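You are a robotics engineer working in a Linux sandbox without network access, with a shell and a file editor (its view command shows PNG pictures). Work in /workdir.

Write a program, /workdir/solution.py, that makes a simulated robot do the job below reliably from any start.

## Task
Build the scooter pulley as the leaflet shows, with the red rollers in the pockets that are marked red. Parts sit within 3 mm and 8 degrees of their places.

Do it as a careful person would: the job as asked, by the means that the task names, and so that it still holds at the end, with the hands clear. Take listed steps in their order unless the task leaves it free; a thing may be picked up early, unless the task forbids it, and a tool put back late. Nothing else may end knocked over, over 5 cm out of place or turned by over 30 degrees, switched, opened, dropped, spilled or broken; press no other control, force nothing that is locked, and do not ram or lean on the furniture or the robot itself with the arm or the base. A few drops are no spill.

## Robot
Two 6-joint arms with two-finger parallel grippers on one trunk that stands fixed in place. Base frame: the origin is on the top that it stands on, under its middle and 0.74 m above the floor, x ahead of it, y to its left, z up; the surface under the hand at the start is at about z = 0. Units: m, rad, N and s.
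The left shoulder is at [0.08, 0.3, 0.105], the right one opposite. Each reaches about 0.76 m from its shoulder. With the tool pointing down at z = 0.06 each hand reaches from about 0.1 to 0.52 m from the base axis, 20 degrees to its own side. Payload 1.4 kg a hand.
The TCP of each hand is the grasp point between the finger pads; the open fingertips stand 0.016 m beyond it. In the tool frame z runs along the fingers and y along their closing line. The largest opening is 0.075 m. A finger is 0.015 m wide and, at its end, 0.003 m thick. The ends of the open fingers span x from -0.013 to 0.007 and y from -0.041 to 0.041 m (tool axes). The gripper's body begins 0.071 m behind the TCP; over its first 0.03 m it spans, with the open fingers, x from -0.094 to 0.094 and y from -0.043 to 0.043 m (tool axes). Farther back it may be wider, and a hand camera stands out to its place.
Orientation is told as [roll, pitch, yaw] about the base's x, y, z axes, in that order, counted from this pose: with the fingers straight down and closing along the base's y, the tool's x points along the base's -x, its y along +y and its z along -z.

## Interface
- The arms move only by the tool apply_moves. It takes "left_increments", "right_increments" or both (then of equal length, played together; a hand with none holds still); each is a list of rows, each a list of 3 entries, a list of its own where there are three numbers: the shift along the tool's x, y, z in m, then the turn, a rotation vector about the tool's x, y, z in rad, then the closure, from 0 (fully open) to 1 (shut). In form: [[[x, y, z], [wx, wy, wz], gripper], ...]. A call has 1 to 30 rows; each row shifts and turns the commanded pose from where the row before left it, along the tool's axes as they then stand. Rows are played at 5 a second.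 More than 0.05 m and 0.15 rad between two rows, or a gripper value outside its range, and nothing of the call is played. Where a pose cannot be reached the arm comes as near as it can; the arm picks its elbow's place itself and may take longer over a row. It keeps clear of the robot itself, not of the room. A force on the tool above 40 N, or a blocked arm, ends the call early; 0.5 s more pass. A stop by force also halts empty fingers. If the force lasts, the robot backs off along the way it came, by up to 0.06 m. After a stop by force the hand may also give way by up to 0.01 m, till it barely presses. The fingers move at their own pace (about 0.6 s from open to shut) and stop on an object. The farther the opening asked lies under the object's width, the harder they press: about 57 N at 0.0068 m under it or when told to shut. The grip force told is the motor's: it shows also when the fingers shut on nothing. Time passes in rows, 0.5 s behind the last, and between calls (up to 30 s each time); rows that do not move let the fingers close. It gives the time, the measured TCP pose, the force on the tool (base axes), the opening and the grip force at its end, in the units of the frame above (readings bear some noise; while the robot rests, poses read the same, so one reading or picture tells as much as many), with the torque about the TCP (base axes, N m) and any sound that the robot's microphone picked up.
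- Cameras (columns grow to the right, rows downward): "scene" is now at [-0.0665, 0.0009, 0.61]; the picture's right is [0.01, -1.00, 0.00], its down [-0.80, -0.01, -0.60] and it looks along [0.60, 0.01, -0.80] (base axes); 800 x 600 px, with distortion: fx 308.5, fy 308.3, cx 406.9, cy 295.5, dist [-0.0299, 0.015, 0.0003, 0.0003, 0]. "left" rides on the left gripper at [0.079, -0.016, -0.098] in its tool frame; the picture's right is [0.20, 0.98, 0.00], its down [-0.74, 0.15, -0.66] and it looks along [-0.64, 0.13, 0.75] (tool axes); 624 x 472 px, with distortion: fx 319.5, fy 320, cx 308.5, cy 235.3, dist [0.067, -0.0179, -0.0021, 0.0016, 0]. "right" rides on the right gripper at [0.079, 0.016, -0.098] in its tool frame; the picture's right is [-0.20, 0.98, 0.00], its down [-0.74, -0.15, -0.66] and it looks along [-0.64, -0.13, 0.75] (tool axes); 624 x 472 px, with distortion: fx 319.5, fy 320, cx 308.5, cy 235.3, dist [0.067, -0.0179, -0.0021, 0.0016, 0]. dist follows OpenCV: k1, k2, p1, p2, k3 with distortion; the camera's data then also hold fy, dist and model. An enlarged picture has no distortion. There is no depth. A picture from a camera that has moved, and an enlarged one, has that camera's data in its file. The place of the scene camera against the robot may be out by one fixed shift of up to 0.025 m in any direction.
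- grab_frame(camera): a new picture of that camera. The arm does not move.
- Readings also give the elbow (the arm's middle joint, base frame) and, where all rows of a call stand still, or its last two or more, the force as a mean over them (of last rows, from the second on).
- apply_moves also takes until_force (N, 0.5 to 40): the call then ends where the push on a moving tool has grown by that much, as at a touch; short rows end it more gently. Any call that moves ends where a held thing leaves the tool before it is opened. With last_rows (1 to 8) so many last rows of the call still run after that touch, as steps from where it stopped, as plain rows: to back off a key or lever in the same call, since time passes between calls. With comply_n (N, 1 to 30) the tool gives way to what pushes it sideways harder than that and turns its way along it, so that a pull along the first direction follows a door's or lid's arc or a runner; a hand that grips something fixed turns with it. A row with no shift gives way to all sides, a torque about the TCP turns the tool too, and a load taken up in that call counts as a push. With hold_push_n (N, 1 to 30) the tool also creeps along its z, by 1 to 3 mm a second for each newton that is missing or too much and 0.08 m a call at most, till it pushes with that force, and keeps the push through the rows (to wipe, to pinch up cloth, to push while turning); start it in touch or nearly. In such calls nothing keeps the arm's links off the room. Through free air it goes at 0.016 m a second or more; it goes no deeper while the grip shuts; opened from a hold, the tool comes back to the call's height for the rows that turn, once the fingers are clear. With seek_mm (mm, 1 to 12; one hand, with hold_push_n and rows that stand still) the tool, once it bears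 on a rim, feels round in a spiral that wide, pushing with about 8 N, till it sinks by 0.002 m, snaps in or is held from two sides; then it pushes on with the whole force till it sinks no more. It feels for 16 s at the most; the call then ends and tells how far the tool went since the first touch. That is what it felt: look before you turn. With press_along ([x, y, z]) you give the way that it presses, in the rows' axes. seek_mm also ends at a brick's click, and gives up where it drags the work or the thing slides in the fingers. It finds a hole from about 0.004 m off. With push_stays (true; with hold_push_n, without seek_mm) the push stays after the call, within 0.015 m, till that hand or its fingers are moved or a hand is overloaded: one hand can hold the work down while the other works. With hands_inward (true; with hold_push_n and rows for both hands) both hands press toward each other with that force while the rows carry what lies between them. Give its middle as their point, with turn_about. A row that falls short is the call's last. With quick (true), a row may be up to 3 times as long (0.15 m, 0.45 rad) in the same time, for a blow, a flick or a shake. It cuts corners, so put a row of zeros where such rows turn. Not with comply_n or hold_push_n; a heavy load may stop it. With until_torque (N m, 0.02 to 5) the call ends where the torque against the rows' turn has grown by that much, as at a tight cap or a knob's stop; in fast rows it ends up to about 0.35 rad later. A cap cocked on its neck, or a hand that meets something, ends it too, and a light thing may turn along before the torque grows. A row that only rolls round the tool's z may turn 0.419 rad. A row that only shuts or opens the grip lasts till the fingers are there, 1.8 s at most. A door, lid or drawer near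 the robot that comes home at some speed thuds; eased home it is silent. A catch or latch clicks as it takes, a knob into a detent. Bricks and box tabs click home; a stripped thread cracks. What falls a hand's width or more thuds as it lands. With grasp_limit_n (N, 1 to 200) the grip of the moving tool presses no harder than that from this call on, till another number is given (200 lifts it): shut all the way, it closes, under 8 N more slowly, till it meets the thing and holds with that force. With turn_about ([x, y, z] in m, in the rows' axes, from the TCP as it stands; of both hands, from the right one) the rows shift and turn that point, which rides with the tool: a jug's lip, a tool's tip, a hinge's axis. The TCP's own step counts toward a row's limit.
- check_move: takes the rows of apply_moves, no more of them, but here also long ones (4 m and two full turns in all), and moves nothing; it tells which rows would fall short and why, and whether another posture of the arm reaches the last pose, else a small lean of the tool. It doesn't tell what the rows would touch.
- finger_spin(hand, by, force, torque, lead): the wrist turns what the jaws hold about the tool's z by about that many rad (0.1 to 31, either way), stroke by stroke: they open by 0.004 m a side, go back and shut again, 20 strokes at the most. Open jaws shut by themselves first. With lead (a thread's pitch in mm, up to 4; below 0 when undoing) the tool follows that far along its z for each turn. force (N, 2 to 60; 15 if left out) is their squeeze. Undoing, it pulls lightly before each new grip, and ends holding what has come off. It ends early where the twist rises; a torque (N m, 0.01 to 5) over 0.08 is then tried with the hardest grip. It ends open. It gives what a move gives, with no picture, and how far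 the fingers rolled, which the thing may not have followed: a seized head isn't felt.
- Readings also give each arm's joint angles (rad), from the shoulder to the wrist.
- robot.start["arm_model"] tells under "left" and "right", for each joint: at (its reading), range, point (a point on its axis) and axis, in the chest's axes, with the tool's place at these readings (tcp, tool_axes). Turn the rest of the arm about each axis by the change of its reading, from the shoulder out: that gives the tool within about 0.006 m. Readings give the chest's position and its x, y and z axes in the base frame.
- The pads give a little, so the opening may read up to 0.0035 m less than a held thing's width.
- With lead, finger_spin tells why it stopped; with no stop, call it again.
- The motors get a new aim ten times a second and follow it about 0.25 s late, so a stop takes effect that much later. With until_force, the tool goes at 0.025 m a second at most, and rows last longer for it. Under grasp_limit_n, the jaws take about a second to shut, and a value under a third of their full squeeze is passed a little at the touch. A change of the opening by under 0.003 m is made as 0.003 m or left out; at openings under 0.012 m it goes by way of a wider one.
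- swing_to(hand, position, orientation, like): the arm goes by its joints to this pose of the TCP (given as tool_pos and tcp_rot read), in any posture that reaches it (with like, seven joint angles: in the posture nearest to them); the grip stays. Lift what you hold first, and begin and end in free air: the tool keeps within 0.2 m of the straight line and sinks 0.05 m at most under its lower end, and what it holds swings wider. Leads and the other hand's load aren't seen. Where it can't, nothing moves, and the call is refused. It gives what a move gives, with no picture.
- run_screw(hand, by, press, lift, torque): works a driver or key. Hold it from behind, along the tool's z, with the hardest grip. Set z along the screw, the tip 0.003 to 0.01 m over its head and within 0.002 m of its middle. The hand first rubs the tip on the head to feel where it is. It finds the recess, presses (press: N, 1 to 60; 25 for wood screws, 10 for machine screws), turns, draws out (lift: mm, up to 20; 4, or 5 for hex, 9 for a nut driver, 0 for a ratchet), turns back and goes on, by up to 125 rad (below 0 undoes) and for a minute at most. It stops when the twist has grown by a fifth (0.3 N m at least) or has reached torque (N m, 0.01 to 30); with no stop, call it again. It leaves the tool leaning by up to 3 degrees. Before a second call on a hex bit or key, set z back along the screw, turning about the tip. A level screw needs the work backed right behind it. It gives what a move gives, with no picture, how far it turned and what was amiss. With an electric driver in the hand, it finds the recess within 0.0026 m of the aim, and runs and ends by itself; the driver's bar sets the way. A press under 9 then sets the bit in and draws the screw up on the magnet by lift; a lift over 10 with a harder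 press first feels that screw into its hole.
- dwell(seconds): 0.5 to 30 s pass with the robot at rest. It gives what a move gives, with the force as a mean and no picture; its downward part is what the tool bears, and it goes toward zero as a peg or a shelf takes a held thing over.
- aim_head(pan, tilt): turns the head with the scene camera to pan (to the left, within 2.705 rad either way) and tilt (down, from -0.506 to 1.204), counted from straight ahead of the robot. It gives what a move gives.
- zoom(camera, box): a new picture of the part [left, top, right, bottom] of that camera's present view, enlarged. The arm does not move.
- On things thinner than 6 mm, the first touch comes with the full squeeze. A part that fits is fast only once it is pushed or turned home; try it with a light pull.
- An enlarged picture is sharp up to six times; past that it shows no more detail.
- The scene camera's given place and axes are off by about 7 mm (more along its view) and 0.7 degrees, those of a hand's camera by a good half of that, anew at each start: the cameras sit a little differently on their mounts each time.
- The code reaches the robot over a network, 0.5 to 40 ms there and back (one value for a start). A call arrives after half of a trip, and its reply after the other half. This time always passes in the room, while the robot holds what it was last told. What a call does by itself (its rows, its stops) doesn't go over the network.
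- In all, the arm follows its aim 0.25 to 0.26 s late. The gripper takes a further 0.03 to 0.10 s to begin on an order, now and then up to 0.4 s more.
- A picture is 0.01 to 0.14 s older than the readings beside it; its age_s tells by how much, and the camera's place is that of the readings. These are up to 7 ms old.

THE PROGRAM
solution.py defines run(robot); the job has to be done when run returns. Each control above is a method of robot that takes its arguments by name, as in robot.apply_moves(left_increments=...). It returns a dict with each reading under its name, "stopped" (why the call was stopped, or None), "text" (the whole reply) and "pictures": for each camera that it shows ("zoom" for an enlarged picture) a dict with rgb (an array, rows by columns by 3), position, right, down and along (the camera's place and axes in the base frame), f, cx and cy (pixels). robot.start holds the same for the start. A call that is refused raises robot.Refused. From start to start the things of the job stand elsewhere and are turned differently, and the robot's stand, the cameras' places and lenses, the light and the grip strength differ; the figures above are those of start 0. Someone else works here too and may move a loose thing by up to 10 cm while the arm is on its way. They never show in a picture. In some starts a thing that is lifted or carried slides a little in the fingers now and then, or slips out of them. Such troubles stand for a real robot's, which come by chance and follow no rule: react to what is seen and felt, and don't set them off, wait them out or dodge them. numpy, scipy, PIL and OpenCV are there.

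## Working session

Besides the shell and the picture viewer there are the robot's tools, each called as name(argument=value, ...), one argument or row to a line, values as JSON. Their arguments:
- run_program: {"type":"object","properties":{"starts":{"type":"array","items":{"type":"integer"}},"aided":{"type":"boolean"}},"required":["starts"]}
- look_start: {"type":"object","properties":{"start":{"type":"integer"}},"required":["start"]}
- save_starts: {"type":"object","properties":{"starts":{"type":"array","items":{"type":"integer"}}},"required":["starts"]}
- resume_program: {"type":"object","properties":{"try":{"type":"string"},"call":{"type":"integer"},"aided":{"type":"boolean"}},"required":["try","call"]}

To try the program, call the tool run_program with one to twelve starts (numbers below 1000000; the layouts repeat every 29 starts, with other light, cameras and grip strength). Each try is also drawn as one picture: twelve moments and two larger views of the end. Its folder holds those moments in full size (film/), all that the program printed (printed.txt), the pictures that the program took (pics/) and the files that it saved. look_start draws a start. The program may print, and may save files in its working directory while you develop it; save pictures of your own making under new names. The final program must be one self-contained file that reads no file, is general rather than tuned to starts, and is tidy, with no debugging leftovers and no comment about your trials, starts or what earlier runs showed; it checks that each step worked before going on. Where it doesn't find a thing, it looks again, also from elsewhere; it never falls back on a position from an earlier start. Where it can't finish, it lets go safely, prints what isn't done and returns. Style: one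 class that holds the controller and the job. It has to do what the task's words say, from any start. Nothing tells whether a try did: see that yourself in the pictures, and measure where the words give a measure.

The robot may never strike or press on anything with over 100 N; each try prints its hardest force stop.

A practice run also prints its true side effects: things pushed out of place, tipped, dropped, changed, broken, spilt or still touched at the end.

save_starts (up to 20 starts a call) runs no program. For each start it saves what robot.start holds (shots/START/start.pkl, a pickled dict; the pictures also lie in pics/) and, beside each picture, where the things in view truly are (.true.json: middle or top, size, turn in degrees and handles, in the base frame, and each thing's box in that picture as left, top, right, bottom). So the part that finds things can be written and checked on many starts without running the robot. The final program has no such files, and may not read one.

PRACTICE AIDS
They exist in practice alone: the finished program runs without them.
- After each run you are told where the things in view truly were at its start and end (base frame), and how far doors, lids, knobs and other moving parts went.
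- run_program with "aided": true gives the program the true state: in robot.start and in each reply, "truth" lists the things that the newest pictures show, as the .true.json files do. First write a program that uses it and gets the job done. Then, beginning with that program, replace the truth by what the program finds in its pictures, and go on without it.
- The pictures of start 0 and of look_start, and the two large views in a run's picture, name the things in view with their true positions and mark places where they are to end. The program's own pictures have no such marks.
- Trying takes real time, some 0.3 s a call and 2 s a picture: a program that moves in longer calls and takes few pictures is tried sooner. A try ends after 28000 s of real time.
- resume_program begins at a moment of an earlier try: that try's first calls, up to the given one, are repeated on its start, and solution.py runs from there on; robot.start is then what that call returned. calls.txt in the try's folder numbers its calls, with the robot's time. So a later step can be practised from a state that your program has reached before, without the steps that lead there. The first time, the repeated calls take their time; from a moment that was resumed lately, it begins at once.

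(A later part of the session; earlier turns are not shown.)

```bash
cd /workdir; ls; ls src dev bak; wc -l src/*.py
```

```text
__pycache__
bak
dev
pics
runs
shots
solution.py
src
start0
bak:
src_013
src_017
src_018
src_019
src_020
src_023
src_026
src_028
src_029
src_031
src_033
src_034
src_035

dev:
a10.py
a11.py
a12.py
a4.pkl
a4.py
a4b.py
a4c.py
a5.py
a7.py
a8.py
a9.py
base.py
base2.py
calls.py
e1.py
e10.py
e2.py
e3.py
e4.py
e5.py
e6.py
e7.py
e8.py
e9.py
e_cock.py
e_drop.py
e_far.py
ed.py
fit2.py
fit_parts.py
fit_sheave.py
fit_sheave2.py
head.py
lib.py
lint.py
mem.py
mk.sh
mont.py
replay.py
sheave_par.pkl
sheave_views.pkl
sim.py
stat.py
t1.py
t_cock.py
t_empty.py
t_env.py
t_eye.py
t_far.py
t_insp.py
t_load.py
t_load2.py
t_lowz.py
t_platez.py
t_resurvey.py
t_seatq.py
t_shoe.py
t_shoez.py
t_slide.py
t_slide2.py
t_slide3.py
t_slide4.py
t_slide5.py
t_slide6.py
t_survey.py
t_trace.py
t_true.py
tap.py
tr.sh
track.py
verdict.py
yaws.py
zooms.py

src:
00_header.py
10_geometry.py
15_arm.py
20_shapes.py
25_parts.py
30_vision.py
40_finding.py
50_room.py
55_grasps.py
60_class.py
70_job.py
    22 src/00_header.py
    80 src/10_geometry.py
    96 src/15_arm.py
    66 src/20_shapes.py
   108 src/25_parts.py
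   208 src/30_vision.py
   258 src/40_finding.py
   206 src/50_room.py
   221 src/55_grasps.py
   627 src/60_class.py
   508 src/70_job.py
  2400 total
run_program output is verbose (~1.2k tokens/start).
Dev layout: src/NN_*.py are pieces concatenated into solution.py; dev/lib.py (draw, shape_fit), dev/base.py (Dev class for experiments), dev/mont.py (montage)
Arm (canonical a1..a6): axis at (.06,+-.3), shoulder +.02, z=.105; upper (0,0,.264); fore (.245,0,.06); W=j5+(0,0,-.074); TCP=W+(-.044,0,-.1663). q_read=[s*a1,a2,0,a3+pi/2,a4+pi/2,pi/2+-a5,+-a6]; a4<=-.035 limits vertical reach (r<=.505 at z=.03, .435 at z=.12)
A row out of reach ENDS the call (key 'left hand out of reach, ...' in reply, stopped=None) and rebases the command. Stiction ~+-2mm (up to 9mm z at far reach). joint readings/tcp_rot rounded to 0.1deg; apply_moves gives no pictures.
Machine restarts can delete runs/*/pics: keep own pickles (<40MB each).
```

```bash
cd /workdir; cat src/00_header.py src/10_geometry.py src/15_arm.py src/20_shapes.py src/25_parts.py
```

```text
"""Builds the scooter pulley: boss, red rollers, yellow rollers, ramp plate, guide shoes.

The scene camera maps the board. A hand camera then fits edge models of the parts, of the sheave
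and of the fingers to its pictures: that calibrates the arm, guides each grasp and each insertion,
and checks the result.
"""
from types import SimpleNamespace as Record

import cv2
import numpy as np
from scipy.ndimage import gaussian_filter1d
from scipy.optimize import least_squares
from scipy.sparse.csgraph import dijkstra
from scipy.spatial import KDTree
from scipy.spatial.transform import Rotation

PIXEL_MIDDLE = 0.5
EDGE_NOISE = 2.0
BOARD_TOP = 0.015
UP = np.array([0.0, 0.0, 1.0])


# ---------------------------------------------------------------- poses

def rot(v):
    """Rotation matrix of a rotation vector."""
    return cv2.Rodrigues(np.asarray(v, float))[0]


def rotvec(R):
    return Rotation.from_matrix(R).as_rotvec()


def rx(a):
    return rot([a, 0, 0])


def ry(a):
    return rot([0, a, 0])


def rz(a):
    return rot([0, 0, a])


def pose(R=None, p=(0, 0, 0)):
    T = np.eye(4)
    if R is not None:
        T[:3, :3] = R
    T[:3, 3] = p
    return T


def inv(T):
    return pose(T[:3, :3].T, -T[:3, :3].T @ T[:3, 3])


def apply(T, points):
    return np.asarray(points, float) @ T[:3, :3].T + T[:3, 3]


def nudge(T, d):
    """T shifted by d[:3] and turned by d[3:], both in its own axes."""
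    return T @ pose(rot(d[3:]), d[:3])


def between(A, B):
    """The nudge that takes A to B."""
    D = inv(A) @ B
    return np.r_[D[:3, 3], rotvec(D[:3, :3])]


def turn_between(A, B):
    return np.arccos(np.clip(((A[..., :3, :3] * B[..., :3, :3]).sum((-1, -2)) - 1) / 2, -1, 1))


def shifted(T, d):
    """T shifted by d in the outer frame."""
    return pose(None, d) @ T


def yaw_of(T):
    return np.arctan2(T[1, 0], T[0, 0])


def wrap(angle, period=2 * np.pi):
    return (angle + period / 2) % period - period / 2


def unit(v):
    return v / np.maximum(np.linalg.norm(v, axis=-1, keepdims=True), 1e-12)


def levelled(T, z):
    return pose(rz(yaw_of(T)), [T[0, 3], T[1, 3], z])


def ball_round(middle, radius):
    """Points on a ball."""
    return middle + radius * unit(np.indices((3, 3, 3)).reshape(3, -1).T - 1.0)


# ---------------------------------------------------------------- the arm's geometry
# Six angles, zero with the upper arm upright, the forearm level and the tool pointing down:
# turn about z, three pitches about y, a lean about x and the roll about z.

SIDE = {"left": 1, "right": -1}
AXES = (2, 1, 1, 1, 0, 2)
LINKS = np.array([[0.06, 0.3, 0.105], [0.02, 0, 0], [0, 0, 0.264], [0.245, 0, 0.06], [0, 0, -0.074], [0, 0, 0]])
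TOOL = pose(np.diag([-1.0, 1.0, -1.0]), [-0.044, 0, -0.1663])
LOWEST = np.array([-2.5, -1.535, -1.535, -3.106, -1.535, -2.059])
HIGHEST = np.array([2.5, 2.059, 1.483, -0.035, 1.535, 2.059])


def axis_turns(axis, angles):
    i, j = (axis + 1) % 3, (axis + 2) % 3
    T = np.zeros(np.shape(angles) + (4, 4))
    T[..., axis, axis] = T[..., 3, 3] = 1
    T[..., i, i] = T[..., j, j] = np.cos(angles)
    T[..., j, i] = np.sin(angles)
    T[..., i, j] = -T[..., j, i]
    return T


def link_frames(hand, angles):
    """The frames of the six links and of the tool, in the base frame."""
    frames, T = [], np.eye(4)
    for k, axis in enumerate(AXES):
        step = axis_turns(axis, np.asarray(angles)[..., k])
        step[..., :3, 3] = LINKS[k] * [1, SIDE[hand], 1]
        T = T @ step
        frames.append(T)
    return frames + [T @ TOOL]


def forward(hand, angles):
    return link_frames(hand, angles)[-1]


def inverse(hand, T):
    """The angles for tool poses, and how far (rad) they stay inside the limits; below zero: out of reach."""
    W = np.asarray(T) @ inv(TOOL)
    w = W[..., :3, 3] - LINKS[0] * [1, SIDE[hand], 1]
    turn = np.arctan2(w[..., 1], w[..., 0])
    M = axis_turns(2, -turn)[..., :3, :3] @ W[..., :3, :3]
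    pitch = np.arctan2(M[..., 0, 2], M[..., 2, 2])
    lean = -np.arcsin(np.clip(M[..., 1, 2], -1, 1))
    roll = np.arctan2(M[..., 1, 0], M[..., 1, 1])
    out = np.hypot(w[..., 0], w[..., 1]) - LINKS[1, 0] - LINKS[4, 2] * np.sin(pitch)
    up = w[..., 2] - LINKS[4, 2] * np.cos(pitch)
    upper, fore = np.linalg.norm(LINKS[2:4], axis=1)
    cosine = (out ** 2 + up ** 2 - upper ** 2 - fore ** 2) / (2 * upper * fore)
    bend = np.arccos(np.clip(cosine, -1, 1))
    shoulder = np.arctan2(out, up) - np.arctan2(fore * np.sin(bend), upper + fore * np.cos(bend))
    elbow = bend - np.arctan2(LINKS[3, 0], LINKS[3, 2])
    angles = np.stack([turn, shoulder, elbow, pitch - shoulder - elbow, lean, roll], -1)
    room = np.minimum(angles - LOWEST, HIGHEST - angles).min(-1)
    return angles, np.minimum(room, 3 * (0.99 - cosine))


def bearing_of(hand, point):
    return np.arctan2(point[1] - LINKS[0, 1] * SIDE[hand], point[0] - LINKS[0, 0])


def far_off(point):
    """Whether a point is far from both arms."""
    return np.hypot(point[0] - LINKS[0, 0], abs(point[1]) - LINKS[0, 1]) > 0.63


def jacobian(hand, angles):
    """How each joint shifts the TCP and turns the tool, in the base's axes."""
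    frames = link_frames(hand, angles)
    axes = np.array([T[:3, axis] for T, axis in zip(frames, AXES)])
    arms = frames[-1][:3, 3] - np.array([T[:3, 3] for T in frames[:6]])
    return np.c_[np.cross(axes, arms), axes].T


def told_angles(state, hand):
    q = np.delete(state[hand + "_joint angles"], 2) - np.array([0, 0, 1, 1, 1, 0]) * np.pi / 2
    return q * [-SIDE[hand], 1, 1, 1, SIDE[hand], SIDE[hand]]


def as_told(angles, hand):
    """Joint angles as the robot counts them."""
    q = angles * [-SIDE[hand], 1, 1, 1, SIDE[hand], SIDE[hand]] + np.array([0, 0, 1, 1, 1, 0]) * np.pi / 2
    return np.insert(q, 2, 0.0).tolist()


def told_pose(state, hand):
    R = Rotation.from_euler("xyz", state[hand + "_tcp_rot"]).as_matrix()
    return pose(R @ TOOL[:3, :3], state[hand + "_tool_pos"])


def upright(yaw):
    """The tool's axes when it points straight down."""
    return rz(yaw) @ TOOL[:3, :3]


# ---------------------------------------------------------------- shapes
# A shape has faces (triangles that hide things), lines (segments that show in a picture)
# and barrels (rising profiles of radius and z, of which only the silhouette shows).

def shape(faces=(), lines=(), barrels=()):
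    return Record(faces=np.reshape(faces, (-1, 3, 3)), lines=np.reshape(lines, (-1, 2, 3)),
                  barrels=list(barrels))


def joined(*shapes):
    return shape(np.concatenate([s.faces for s in shapes]), np.concatenate([s.lines for s in shapes]),
                 [b for s in shapes for b in s.barrels])


def moved(T, s):
    return shape(apply(T, s.faces), apply(T, s.lines), s.barrels)


def around(s, count):
    return joined(*[moved(pose(rz(2 * np.pi * k / count)), s) for k in range(count)])


def path(points, closed=False):
    points = np.asarray(points, float)
    lines = np.stack([points, np.roll(points, -1, 0)], 1)
    return shape(lines=lines if closed else lines[:-1])


def arc(radius, z, start=0.0, end=2 * np.pi, count=72):
    a = np.linspace(start, end, count + 1)
    return np.c_[radius * np.cos(a), radius * np.sin(a), np.full(len(a), z)]


def strip(a, b):
    """The surface between two rows of points."""
    a, b = np.asarray(a, float), np.asarray(b, float)
    return shape(np.r_[np.stack([a[:-1], a[1:], b[1:]], 1), np.stack([a[:-1], b[1:], b[:-1]], 1)])


def fan(points):
    return shape([[points[0], a, b] for a, b in zip(points[1:-1], points[2:])])


def block(x, y, z, lined=True):
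    low = np.array([[x[0], y[0], z[0]], [x[1], y[0], z[0]], [x[1], y[1], z[0]], [x[0], y[1], z[0]]])
    high = low + [0, 0, z[1] - z[0]]
    solid = joined(fan(low), fan(high), strip(np.r_[low, low[:1]], np.r_[high, high[:1]]))
    if not lined:
        return solid
    return joined(solid, path(low, True), path(high, True), shape(lines=np.stack([low, high], 1)))


def turned(profile, count=24):
    """The surface that a profile of (radius, z) sweeps about z."""
    rings = [arc(r, z, count=count) for r, z in profile]
    return joined(*[strip(a, b) for a, b in zip(rings, rings[1:])])


def circles(*rings):
    return joined(*[path(arc(r, z)) for r, z in rings])


def in_metres(s):
    return shape(s.faces / 1000, s.lines / 1000, [np.array(b) / 1000 for b in s.barrels])


# ---------------------------------------------------------------- the things of the job (sizes in mm)

def sheave_shape(marked=()):
    """Pockets lie at multiples of 60 degrees, posts at 30, 150 and 270 degrees."""
    half, top = 7.62, 22.09
    corner = np.array([46.9, half, top])
    wedge = np.array([corner, [half * np.sqrt(3), half, top], rz(np.pi / 3) @ (corner * [1, -1, 1])])
    sector = joined(path(wedge), strip(wedge, wedge * [1, 1, 0.2]), fan(np.r_[wedge[1:2], arc(47.63, top, 0.16, 0.887, 4)]),
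                    path([[28.95, -half, 10.48], [28.95, half, 10.48]]))
    post = moved(pose(rz(np.pi / 6)), block((38, 49.65), (-1.83, 1.83), (top, 43)))
    mark = path([[46.98, -6.87, 24.41], [52, -6.87, 24.41], [52, 6.87, 24.41], [46.98, 6.87, 24.41]], True)
    rim = []
    for k in range(6):
        start, end = 0.166 * (k in marked), np.pi / 3 - 0.166 * ((k + 1) % 6 in marked)
        piece = [path(arc(r, 23.74, start, end, 12)) for r in (47.63, 51.8)] + [mark] * (k in marked)
        rim.append(moved(pose(rz(k * np.pi / 3)), joined(*piece)))
    wall = turned([(51.8, 4), (51.8, 23.74), (47.63, 23.74), (47.63, top)])
    hub = joined(turned([(16.1, 4), (16.1, 26.3), (15.44, 27.16), (12.37, 27.16), (12.37, 4)], 16),
                 circles((15.44, 27.16), (12.37, 27.16)))
    return in_metres(joined(around(sector, 6), around(post, 3), wall, hub, *rim))


def roller_shape(bore):
    profile = [(0, -7), (8.25, -7), (9, -6.25), (9, 6.25), (8.25, 7), (0, 7)]
    core = circles(*[(radius, z) for radius in (bore, 5.65) for z in (-7, 7)])
    return in_metres(joined(turned(profile, 16), core, shape(barrels=[profile])))


def boss_shape():
    top = [(12, 12.8), (11.05, 14), (8.03, 14), (7.45, 13.4)]
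    profile = [(r, -z) for r, z in top[::-1]] + top
    return in_metres(joined(turned(profile + profile[:1], 16), circles(*profile), shape(barrels=[profile[3:5]])))


def plate_shape():
    radius, half, root = 45.73, 5.57, 33.4
    start = np.arcsin(half / radius)
    low = np.r_[[[radius * np.cos(start), -half, 0], [root, -half, 0], [root, half, 0]],
                arc(radius, 0, start, 2 * np.pi / 3 - start, 24)]
    high = low + [0, 0, 3]
    coarse = np.r_[0:3, 3:28:4]
    following = [rz(2 * np.pi / 3) @ high[1]]
    third = joined(path(low), path(high), strip(low[coarse], high[coarse]),
                   fan(np.r_[[[0, 0, 3]], high[1:3], following]), fan(np.r_[high[coarse[2:]], following]))
    hub = [(12.92, 3), (12.92, 14.2), (12.03, 14.9), (7.26, 14.9), (7.26, 0)]
    return in_metres(joined(around(third, 3), turned(hub, 16), circles(hub[0], hub[2], hub[3]), shape(barrels=[hub[:2]])))


def shoe_shape():
    """The opening faces +x, and the narrower foot is at the bottom."""
    pieces = []
    for half, bottom, top in ((7.94, -2.5, 7.45), (5, -7.45, -2.5)):
        side = np.array([[-6.45, half, bottom], [6.45, half, bottom], [6.45, 2.5, bottom], [-3, 2.5, bottom]])
        low = np.r_[side, side[::-1] * [1, -1, 1]]
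        high = low + [0, 0, top - bottom]
        pieces += [path(low, True), shape(lines=np.stack([low, high], 1))] + [path(high, True)] * (top > 0)
        pieces += [block(x, y, (bottom, top), lined=False) for x, y in
                   (((-6.45, -3), (-half, half)), ((-3, 6.45), (2.5, half)), ((-3, 6.45), (-half, -2.5)))]
    return in_metres(joined(*pieces))


def fingers_shape(gap):
    """Both fingers in the tool's frame, at a gap given in metres."""
    corners = np.array([[2, -0.2, 16], [-11.2, 0.05, 15.5], [-46.7, 1.55, -26], [2.2, 1.77, -33],
                        [2, 2.84, 16], [2.1, 7.57, -11.2], [2.2, 16.4, -33]]) + [0, 500 * gap, 0]
    pieces = []
    for side in (1, -1):
        tip, heel, back, root, outer_tip, knee, outer_root = corners * [1, side, 1]
        pieces += [path([root, tip, heel, back]), path([tip, outer_tip, knee, outer_root]), fan([root, tip, heel, back]),
                   fan([root, tip, outer_tip, knee, outer_root]), fan([back, heel, outer_tip, knee, outer_root])]
    return in_metres(joined(*pieces, block((-95, 8), (-62, 62), (-110, -40), lined=False)))


BOARD_HALF = np.array([0.36, 0.14])
FIXTURE = np.array([0, -0.02, 0])  # where on the board the sheave is held
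BOARD = path(BOARD_HALF[[0, 1, 1]] * [[-1, -1, 0], [1, -1, 0], [1, 1, 0], [-1, 1, 0]], True)
LEAFLET = in_metres(path([[-210, -96, 0], [210, -96, 0], [210, 52, 265], [-210, 52, 265]], True))


def spins(count, flips=1):
    return np.array([pose(rz(2 * np.pi * k / count) @ rx(np.pi * j)) for j in range(flips) for k in range(count)])


def rest(R, height, turns):
    """A way to lie on a level: the part's axes, the height of its origin and the yaws that look different."""
    return Record(R=R, height=height / 1000, yaws=np.radians(turns))


ROLLER_RESTS = [rest(rx(np.pi / 2), 9, range(0, 180, 15)), rest(np.eye(3), 7, [0])]
SHOE_RESTS = [rest(R, height, range(0, 360, 15)) for R, height in (
    (np.eye(3), 7.5), (ry(np.pi / 2), 6.5), (ry(-np.pi / 2), 6.5), (rx(np.pi / 2), 8), (rx(-np.pi / 2), 8), (rx(np.pi), 7.5))]

# alike: the turns that leave the part as it is; size: the radius of a ball round it;
# enough: the quality at which a fit is believed; spans: the lines along which fingers can hold it, with its width there.
X, Y, Z = np.eye(3)
BOSS = Record(name="boss", count=1, shape=boss_shape(), colour=None, alike=spins(24, 2), size=0.018, enough=0.5,
              rests=[rest(np.eye(3), 14, [0]), rest(rx(np.pi / 2), 12, range(0, 180, 12))], spans=[(X, 24), (Z, 28)])
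RED = Record(name="red roller", count=3, shape=roller_shape(2.1), colour="red", alike=spins(36, 2), size=0.011, enough=0.3,
             rests=ROLLER_RESTS, spans=[(X, 18), (Z, 14)])
YELLOW = Record(**{**vars(RED), "name": "yellow roller", "shape": roller_shape(4.3), "colour": "yellow"})
PLATE = Record(name="ramp plate", count=1, shape=plate_shape(), colour=None, alike=spins(3), size=0.046, enough=0.45,
               rests=[rest(np.eye(3), height, range(0, 120, 6)) for height in (7, 0)],
               spans=[(line, 26) for line in arc(1, 0, 0, np.pi / 4, 3)] + [(Z, 3)])
SHOE = Record(name="guide shoe", count=3, shape=shoe_shape(), colour="blue", alike=spins(1), size=0.012, enough=0.3,
              rests=SHOE_RESTS, spans=[(X, 13), (Y, 16), (Z, 15)])
KINDS = (BOSS, RED, YELLOW, PLATE, SHOE)
```

```bash
cd /workdir; cat src/55_grasps.py
```

```text
# ---------------------------------------------------------------- grasps and seats

FINGERTIP = np.array([-0.0046, 0, 0.0158])
PITCHES = np.radians(np.arange(-49, 50, 7))
HOVER = 0.03
CRUISE = 0.11
SKIM = 0.008
ASTRAY = 0.2
PLATE_HEIGHT = 0.0285
RAIL_HEIGHT = 0.0036
BOARD_PULL = 0.04
RELAY_COST = 4.0
NEW_ARM_COST = 1.5

# The manners of grasping. spare: how much wider than the part the fingers open to take it; press: how far they go on
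# after landing; parting: how much they open to let it go; low: whether the hand lies low instead of pointing down.
FIT = Record(spare=0.012, press=0, parting=0.006, low=False)
RELAY = Record(spare=0.01, press=0, parting=0.006, low=False)
FREE = Record(spare=0.007, press=0.002, parting=0.006, low=False)
STRETCH = Record(spare=0.007, press=0.005, parting=0.008, low=True)
SCOOP = Record(spare=0.047, press=0.004, parting=0.047, low=True)


def grasp(yaw, pitch, height):
    """The tool's pose over a part's origin, with the middle of the fingertips at that height."""
    R = upright(yaw) @ ry(pitch)
    return pose(R, height * UP - R @ FINGERTIP)


def grasps_of(kind):
    """The tool's poses in a part's frame (but for the turns that leave the part as it is), and the width held."""
    if kind is BOSS:
        return np.array([grasp(0, pitch, 0.004) for pitch in PITCHES]), 0.024
    if kind is PLATE:
        return np.array([grasp(yaw, pitch, 0.007 + 0.004 * abs(pitch))
                         for yaw in np.radians(range(0, 120, 12)) for pitch in PITCHES]), 0.026
    if kind is SHOE:
        return np.array([grasp(yaw, pitch, 0.001 + 0.0045 * abs(pitch)) for yaw in (0, np.pi) for pitch in PITCHES]), 0.016
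    return np.array([pose(rx(np.pi / 2)) @ shifted(grasp(0, 0, -0.0005), [0.001, 0, 0])]), 0.014


def underside(part):
    return apply(part.T, part.kind.shape.faces)[..., 2].min()


def carrying_grasps(part):
    """Tool poses (room's axes) that take a part any way it lies, though not fit for its seat: pairs of poses and width."""
    kind, turns = part.kind, (part.T @ part.kind.alike)[:, :3, :3]
    middle = apply(part.T, 0.011 * UP * (kind is PLATE))
    ground = underside(part) + 0.003 * (kind is PLATE) + RAIL_HEIGHT * (kind.rests is ROLLER_RESTS)
    families = []
    for line, width in kind.spans:
        lines = np.r_[turns @ line, -turns @ line]
        lines = lines[np.abs(lines[:, 2]) < 0.2]
        poses = []
        for yaw in np.unique(np.round(np.arctan2(-lines[:, 0], lines[:, 1]) / 0.03)) * 0.03:
            for pitch in np.radians(np.arange(-70, 71, 7)):
                T = shifted(grasp(yaw, pitch, 0), middle) @ pose(None, 0.003 * UP)
                corner = apply(T, FINGERTIP)[2] - 0.0066 * abs(np.sin(pitch))
                poses.append(shifted(T, max(ground + 0.002 - corner, 0) * UP))
        families += [(np.array(poses), width / 1000)] * bool(poses)
    return families


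def shallower(T):
    """The way up along the faces of the fingers, for tool poses T."""
    return unit(UP - T[..., 2, 1, None] * T[..., :3, 1])


def stretching_grasps(part, bearing):
    """Tool poses (room's axes) that reach far out along a bearing: triples of poses, width and cost.

    The hand lies low, and is rolled to keep its camera off the ground; the fingertips' corners do the holding.
    With too little roll they would catch a roller's rails, and with too much they would squeeze it out.
    """
    pitch, lean, roll = np.radians(np.mgrid[-70:-39:1.5, -16:17:4, -57:58:3].reshape(3, -1))
    poses = pose(rz(bearing), part.T[:3, 3]) @ axis_turns(1, pitch) @ axis_turns(0, lean) @ axis_turns(2, roll)
    poses = poses @ pose(upright(0)) @ pose(None, [0.002, 0, -0.0145])
    poses = poses[(np.abs(poses[:, 2, 1]) > 0.18) & (np.abs(poses[:, 2, 1]) < 0.68)]
    for line, width in part.kind.spans:
        skew = 1 - np.square((part.T @ part.kind.alike)[:, :3, :3] @ line @ poses[:, :3, 1].T).max(0)
        T, skew = poses[skew < 0.08], skew[skew < 0.08]
        slope = T[:, 2, 1]
        corner = T[:, 2] @ [0.002, 0, 0.016, 1] - np.abs(slope) * (width / 2000 + STRETCH.spare / 2 + 0.003)
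        T[:, :3, 3] += shallower(T) * ((underside(part) + 0.002 - corner).clip(0) / np.sqrt(1 - slope ** 2))[:, None]
        if len(T):
            yield T, width / 1000, 20 * (slope ** 2 + skew)


def scooping_grasps(plate):
    """Tool poses (room's axes) with one finger slid under the rim of a raised plate, between its notches.

    They come in pairs of poses and lead: the tool's steeper pose short of the rim, in its own frame.
    """
    for side in (1, -1):
        toe = pose(None, FINGERTIP + [0, side * (SCOOP.spare / 2 + 0.0045), 0])
        ground = levelled(plate.T, plate.T[2, 3] - 0.006)
        poses = [ground @ pose(rz(np.radians(sector + turn))) @ pose(ry(-pitch) @ upright(side * np.pi / 2), [-0.04, 0, 0])
                 for sector in (0, 120, 240) for turn in range(-36, 37, 6) for pitch in np.radians(range(60, 72, 2))]
        yield np.array(poses) @ inv(toe), toe @ pose(rx(-0.3 * side), [0, 0.009 * side, -0.022]) @ inv(toe)


def pinching_grasps(part):
    """Tool poses (room's axes) that take as much of a part as stands out of a tight place: pairs of poses and width."""
    corners = apply(part.T, part.kind.shape.faces)
    for yaw in np.radians(range(0, 360, 10)):
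        poses = [shifted(grasp(yaw, pitch, height), part.T[:3, 3]) for height in (-0.003, 0, 0.003, 0.005) for pitch in PITCHES]
        yield np.array(poses), np.ptp(corners @ upright(yaw)[:, 1])


def board_grasps(board):
    """Tool poses (room's axes) at the near front block of the sheave's fixture, and the way to pull it.

    The hand lies low and in line with the pull, as its wrist is too soft to pull crosswise.
    """
    block = max((board @ pose(rz(turn), FIXTURE) for turn in (np.pi / 4, 3 * np.pi / 4)), key=lambda T: T[0, 0])
    poses = [shifted(grasp(0, -pitch, 0.009), [-0.06, 0, 0]) for pitch in np.radians([45, 47])]
    return block @ np.array(poses), -block[:3, 0]


def settling(kind, R):
    """How parts come to lie that are let go turned by R, and a cost for their tipping over and for lying amiss."""
    ups = np.concatenate([way.R[2] @ kind.alike[:, :3, :3] for way in kind.rests])
    nearest = np.argmax(R[:, 2] @ ups.T, 1)
    up = np.einsum("nij,nj->ni", R, ups[nearest])
    tip = np.arccos(np.clip(up[:, 2], -1, 1))
    amiss = np.array([1 - way.R[2] @ kind.rests[0].R[2] for way in kind.rests])[nearest // len(kind.alike)]
    return Rotation.from_rotvec(unit(np.cross(up, UP)) * tip[:, None]).as_matrix() @ R, 6 * amiss + 1000 * kind.size * tip ** 2


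def standing(kind, R, spots):
    """The poses of parts that are turned by R and touch the ground at spots."""
    corners = np.unique(kind.shape.faces.reshape(-1, 3), axis=0)
    return np.array([pose(turn, spot - (corners @ turn[2]).min() * UP) for turn, spot in zip(R, spots)])


def righting_costs(kind, grasps):
    """The least cost of settling with which a part can be set down from these grasps (part's frame)."""
    back = np.swapaxes(grasps[:, :3, :3], 1, 2)
    return np.min([settling(kind, upright(0) @ ry(pitch) @ back)[1] + pitch ** 2 for pitch in PITCHES[1:-2]], 0)


def slant(arm, T):
    """How far from straight down the hand's camera looks at the fingertips, for tool poses T."""
    return np.arccos(T[..., 2, :3] @ unit(arm.eye[:3, 3] - FINGERTIP))


def cheapest(arm, part, T, cost, width, manner, lead=np.eye(4)):
    """The plan to take a part at the cheapest of the tool poses T; an arm that is yet to be calibrated costs more."""
    best = np.unravel_index(np.argmin(cost), cost.shape)
    return Record(cost=cost[best] + NEW_ARM_COST * (not arm.calibrated), arm=arm, part=part, grasp=inv(part.T) @ T[best],
                  width=width, manner=manner, lead=lead)


def squared_up(kind, R):
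    """A part's axes R in the tool's frame, once the fingers have turned its nearest span onto their closing line."""
    lines = np.concatenate([R @ kind.alike[:, :3, :3] @ line for line, _ in kind.spans])
    line = lines[np.argmax(np.abs(lines[:, 1]))]
    return rot(np.cross(line, Y) * np.sign(line[1])) @ R


def seat(kind, turn, radii, heights, slack, play, R=None):
    """A part's place in the sheave's frame, at a turn in degrees; all lengths in mm.

    radii: where the part's origin goes in and where it ends.
    heights: where it is lined up, where the seat has caught it, where it is let go and where it ends.
    slack: the shifts outward, sideways and up and the three turns (degrees) that pass in lining it up.
    play: how far the part may be taken to lie off its end, sideways and in height, when it is looked at.
    """
    axes = pose(rz(np.radians(turn))) @ pose(None, [radii[0] / 1000, 0, 0])
    entry, caught, release, home = np.array(heights) / 1000
    return Record(kind=kind, axes=axes, T=axes @ pose(R), entry=entry, caught=caught, release=release,
                  home=axes @ pose(R, [(radii[1] - radii[0]) / 1000, 0, home]), play=np.array(play) / 1000,
                  slack=np.r_[np.array(slack[:3]) / 1000, np.radians(slack[3:])])


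def seats_of(marked):
    seats = [seat(BOSS, 0, (0, 0), (43.2, 34, 28, 14), (0.7, 0.7, 9, 2, 2, 90), (0.1, 4))]
    seats += [seat(RED if k in marked else YELLOW, 60 * k, (27.5, 25.4), (33.1, 28.6, 25.2, 19), (2, 0.7, 9, 3, 90, 3),
                   (2, 1), rx(np.pi / 2)) for k in range(6)]
    seats += [seat(PLATE, 30, (0, 0), (29.5, 29.5, 29.5, 28.5), (0.35, 0.35, 1.8, 1.5, 1.5, 0.35), (2, 0.6))]
    return seats + [seat(SHOE, turn, (37.5, 40.5), (53, 37, 33.8, 34), (1.8, 0.7, 9, 2.5, 3, 2.5), (1, 4))
                    for turn in (30, 150, 270)]


def off_seat(place, target, T):
    """Where a part at T (sheave's frame) is, and how it is turned from its target, in the seat's axes."""
    into = inv(place.axes)
    return np.r_[(into @ T)[:3, 3], into[:3, :3] @ rotvec(T[:3, :3] @ target[:3, :3].T)]


def seated(place, T):
    """Whether a part at T (sheave's frame) sits in its seat."""
    turn = turn_between(T @ place.kind.alike, place.home).min()
    return np.linalg.norm((T - place.home)[:3, 3].clip([-1, -1, 0])) < 0.0028 and turn < np.radians(9)


def notch_offset(plate, place):
    """How far outward, sideways and upward the plate's notch lies from where it belongs at a shoe's seat."""
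    notches = apply(inv(levelled(place.home, PLATE_HEIGHT)) @ plate, arc(0.0405, 0, count=3))
    return notches[np.argmin(np.linalg.norm(notches, axis=1))]


def tipped(plate, place, angle):
    """The plate's pose when a push at a shoe's seat tips it over the rollers there."""
    pivot = pose(place.axes[:3, :3]) @ pose(None, [0.022, 0, PLATE_HEIGHT])
    return pivot @ pose(ry(angle)) @ inv(pivot) @ plate


def notch_fits(plate, place):
    outward, sideways, _ = notch_offset(plate, place)
    return outward < 0.0009 and abs(sideways) < 0.0012


def load_balls(kind, held):
    """The balls of a held part in the tool's frame."""
    if kind is PLATE:
        return carried(held, np.c_[np.r_[arc(0.041, 0, count=16), arc(0.02, 0, count=6)], np.full(24, 0.006)])
    return carried(held, [[0, 0, 0, kind.size]])
```

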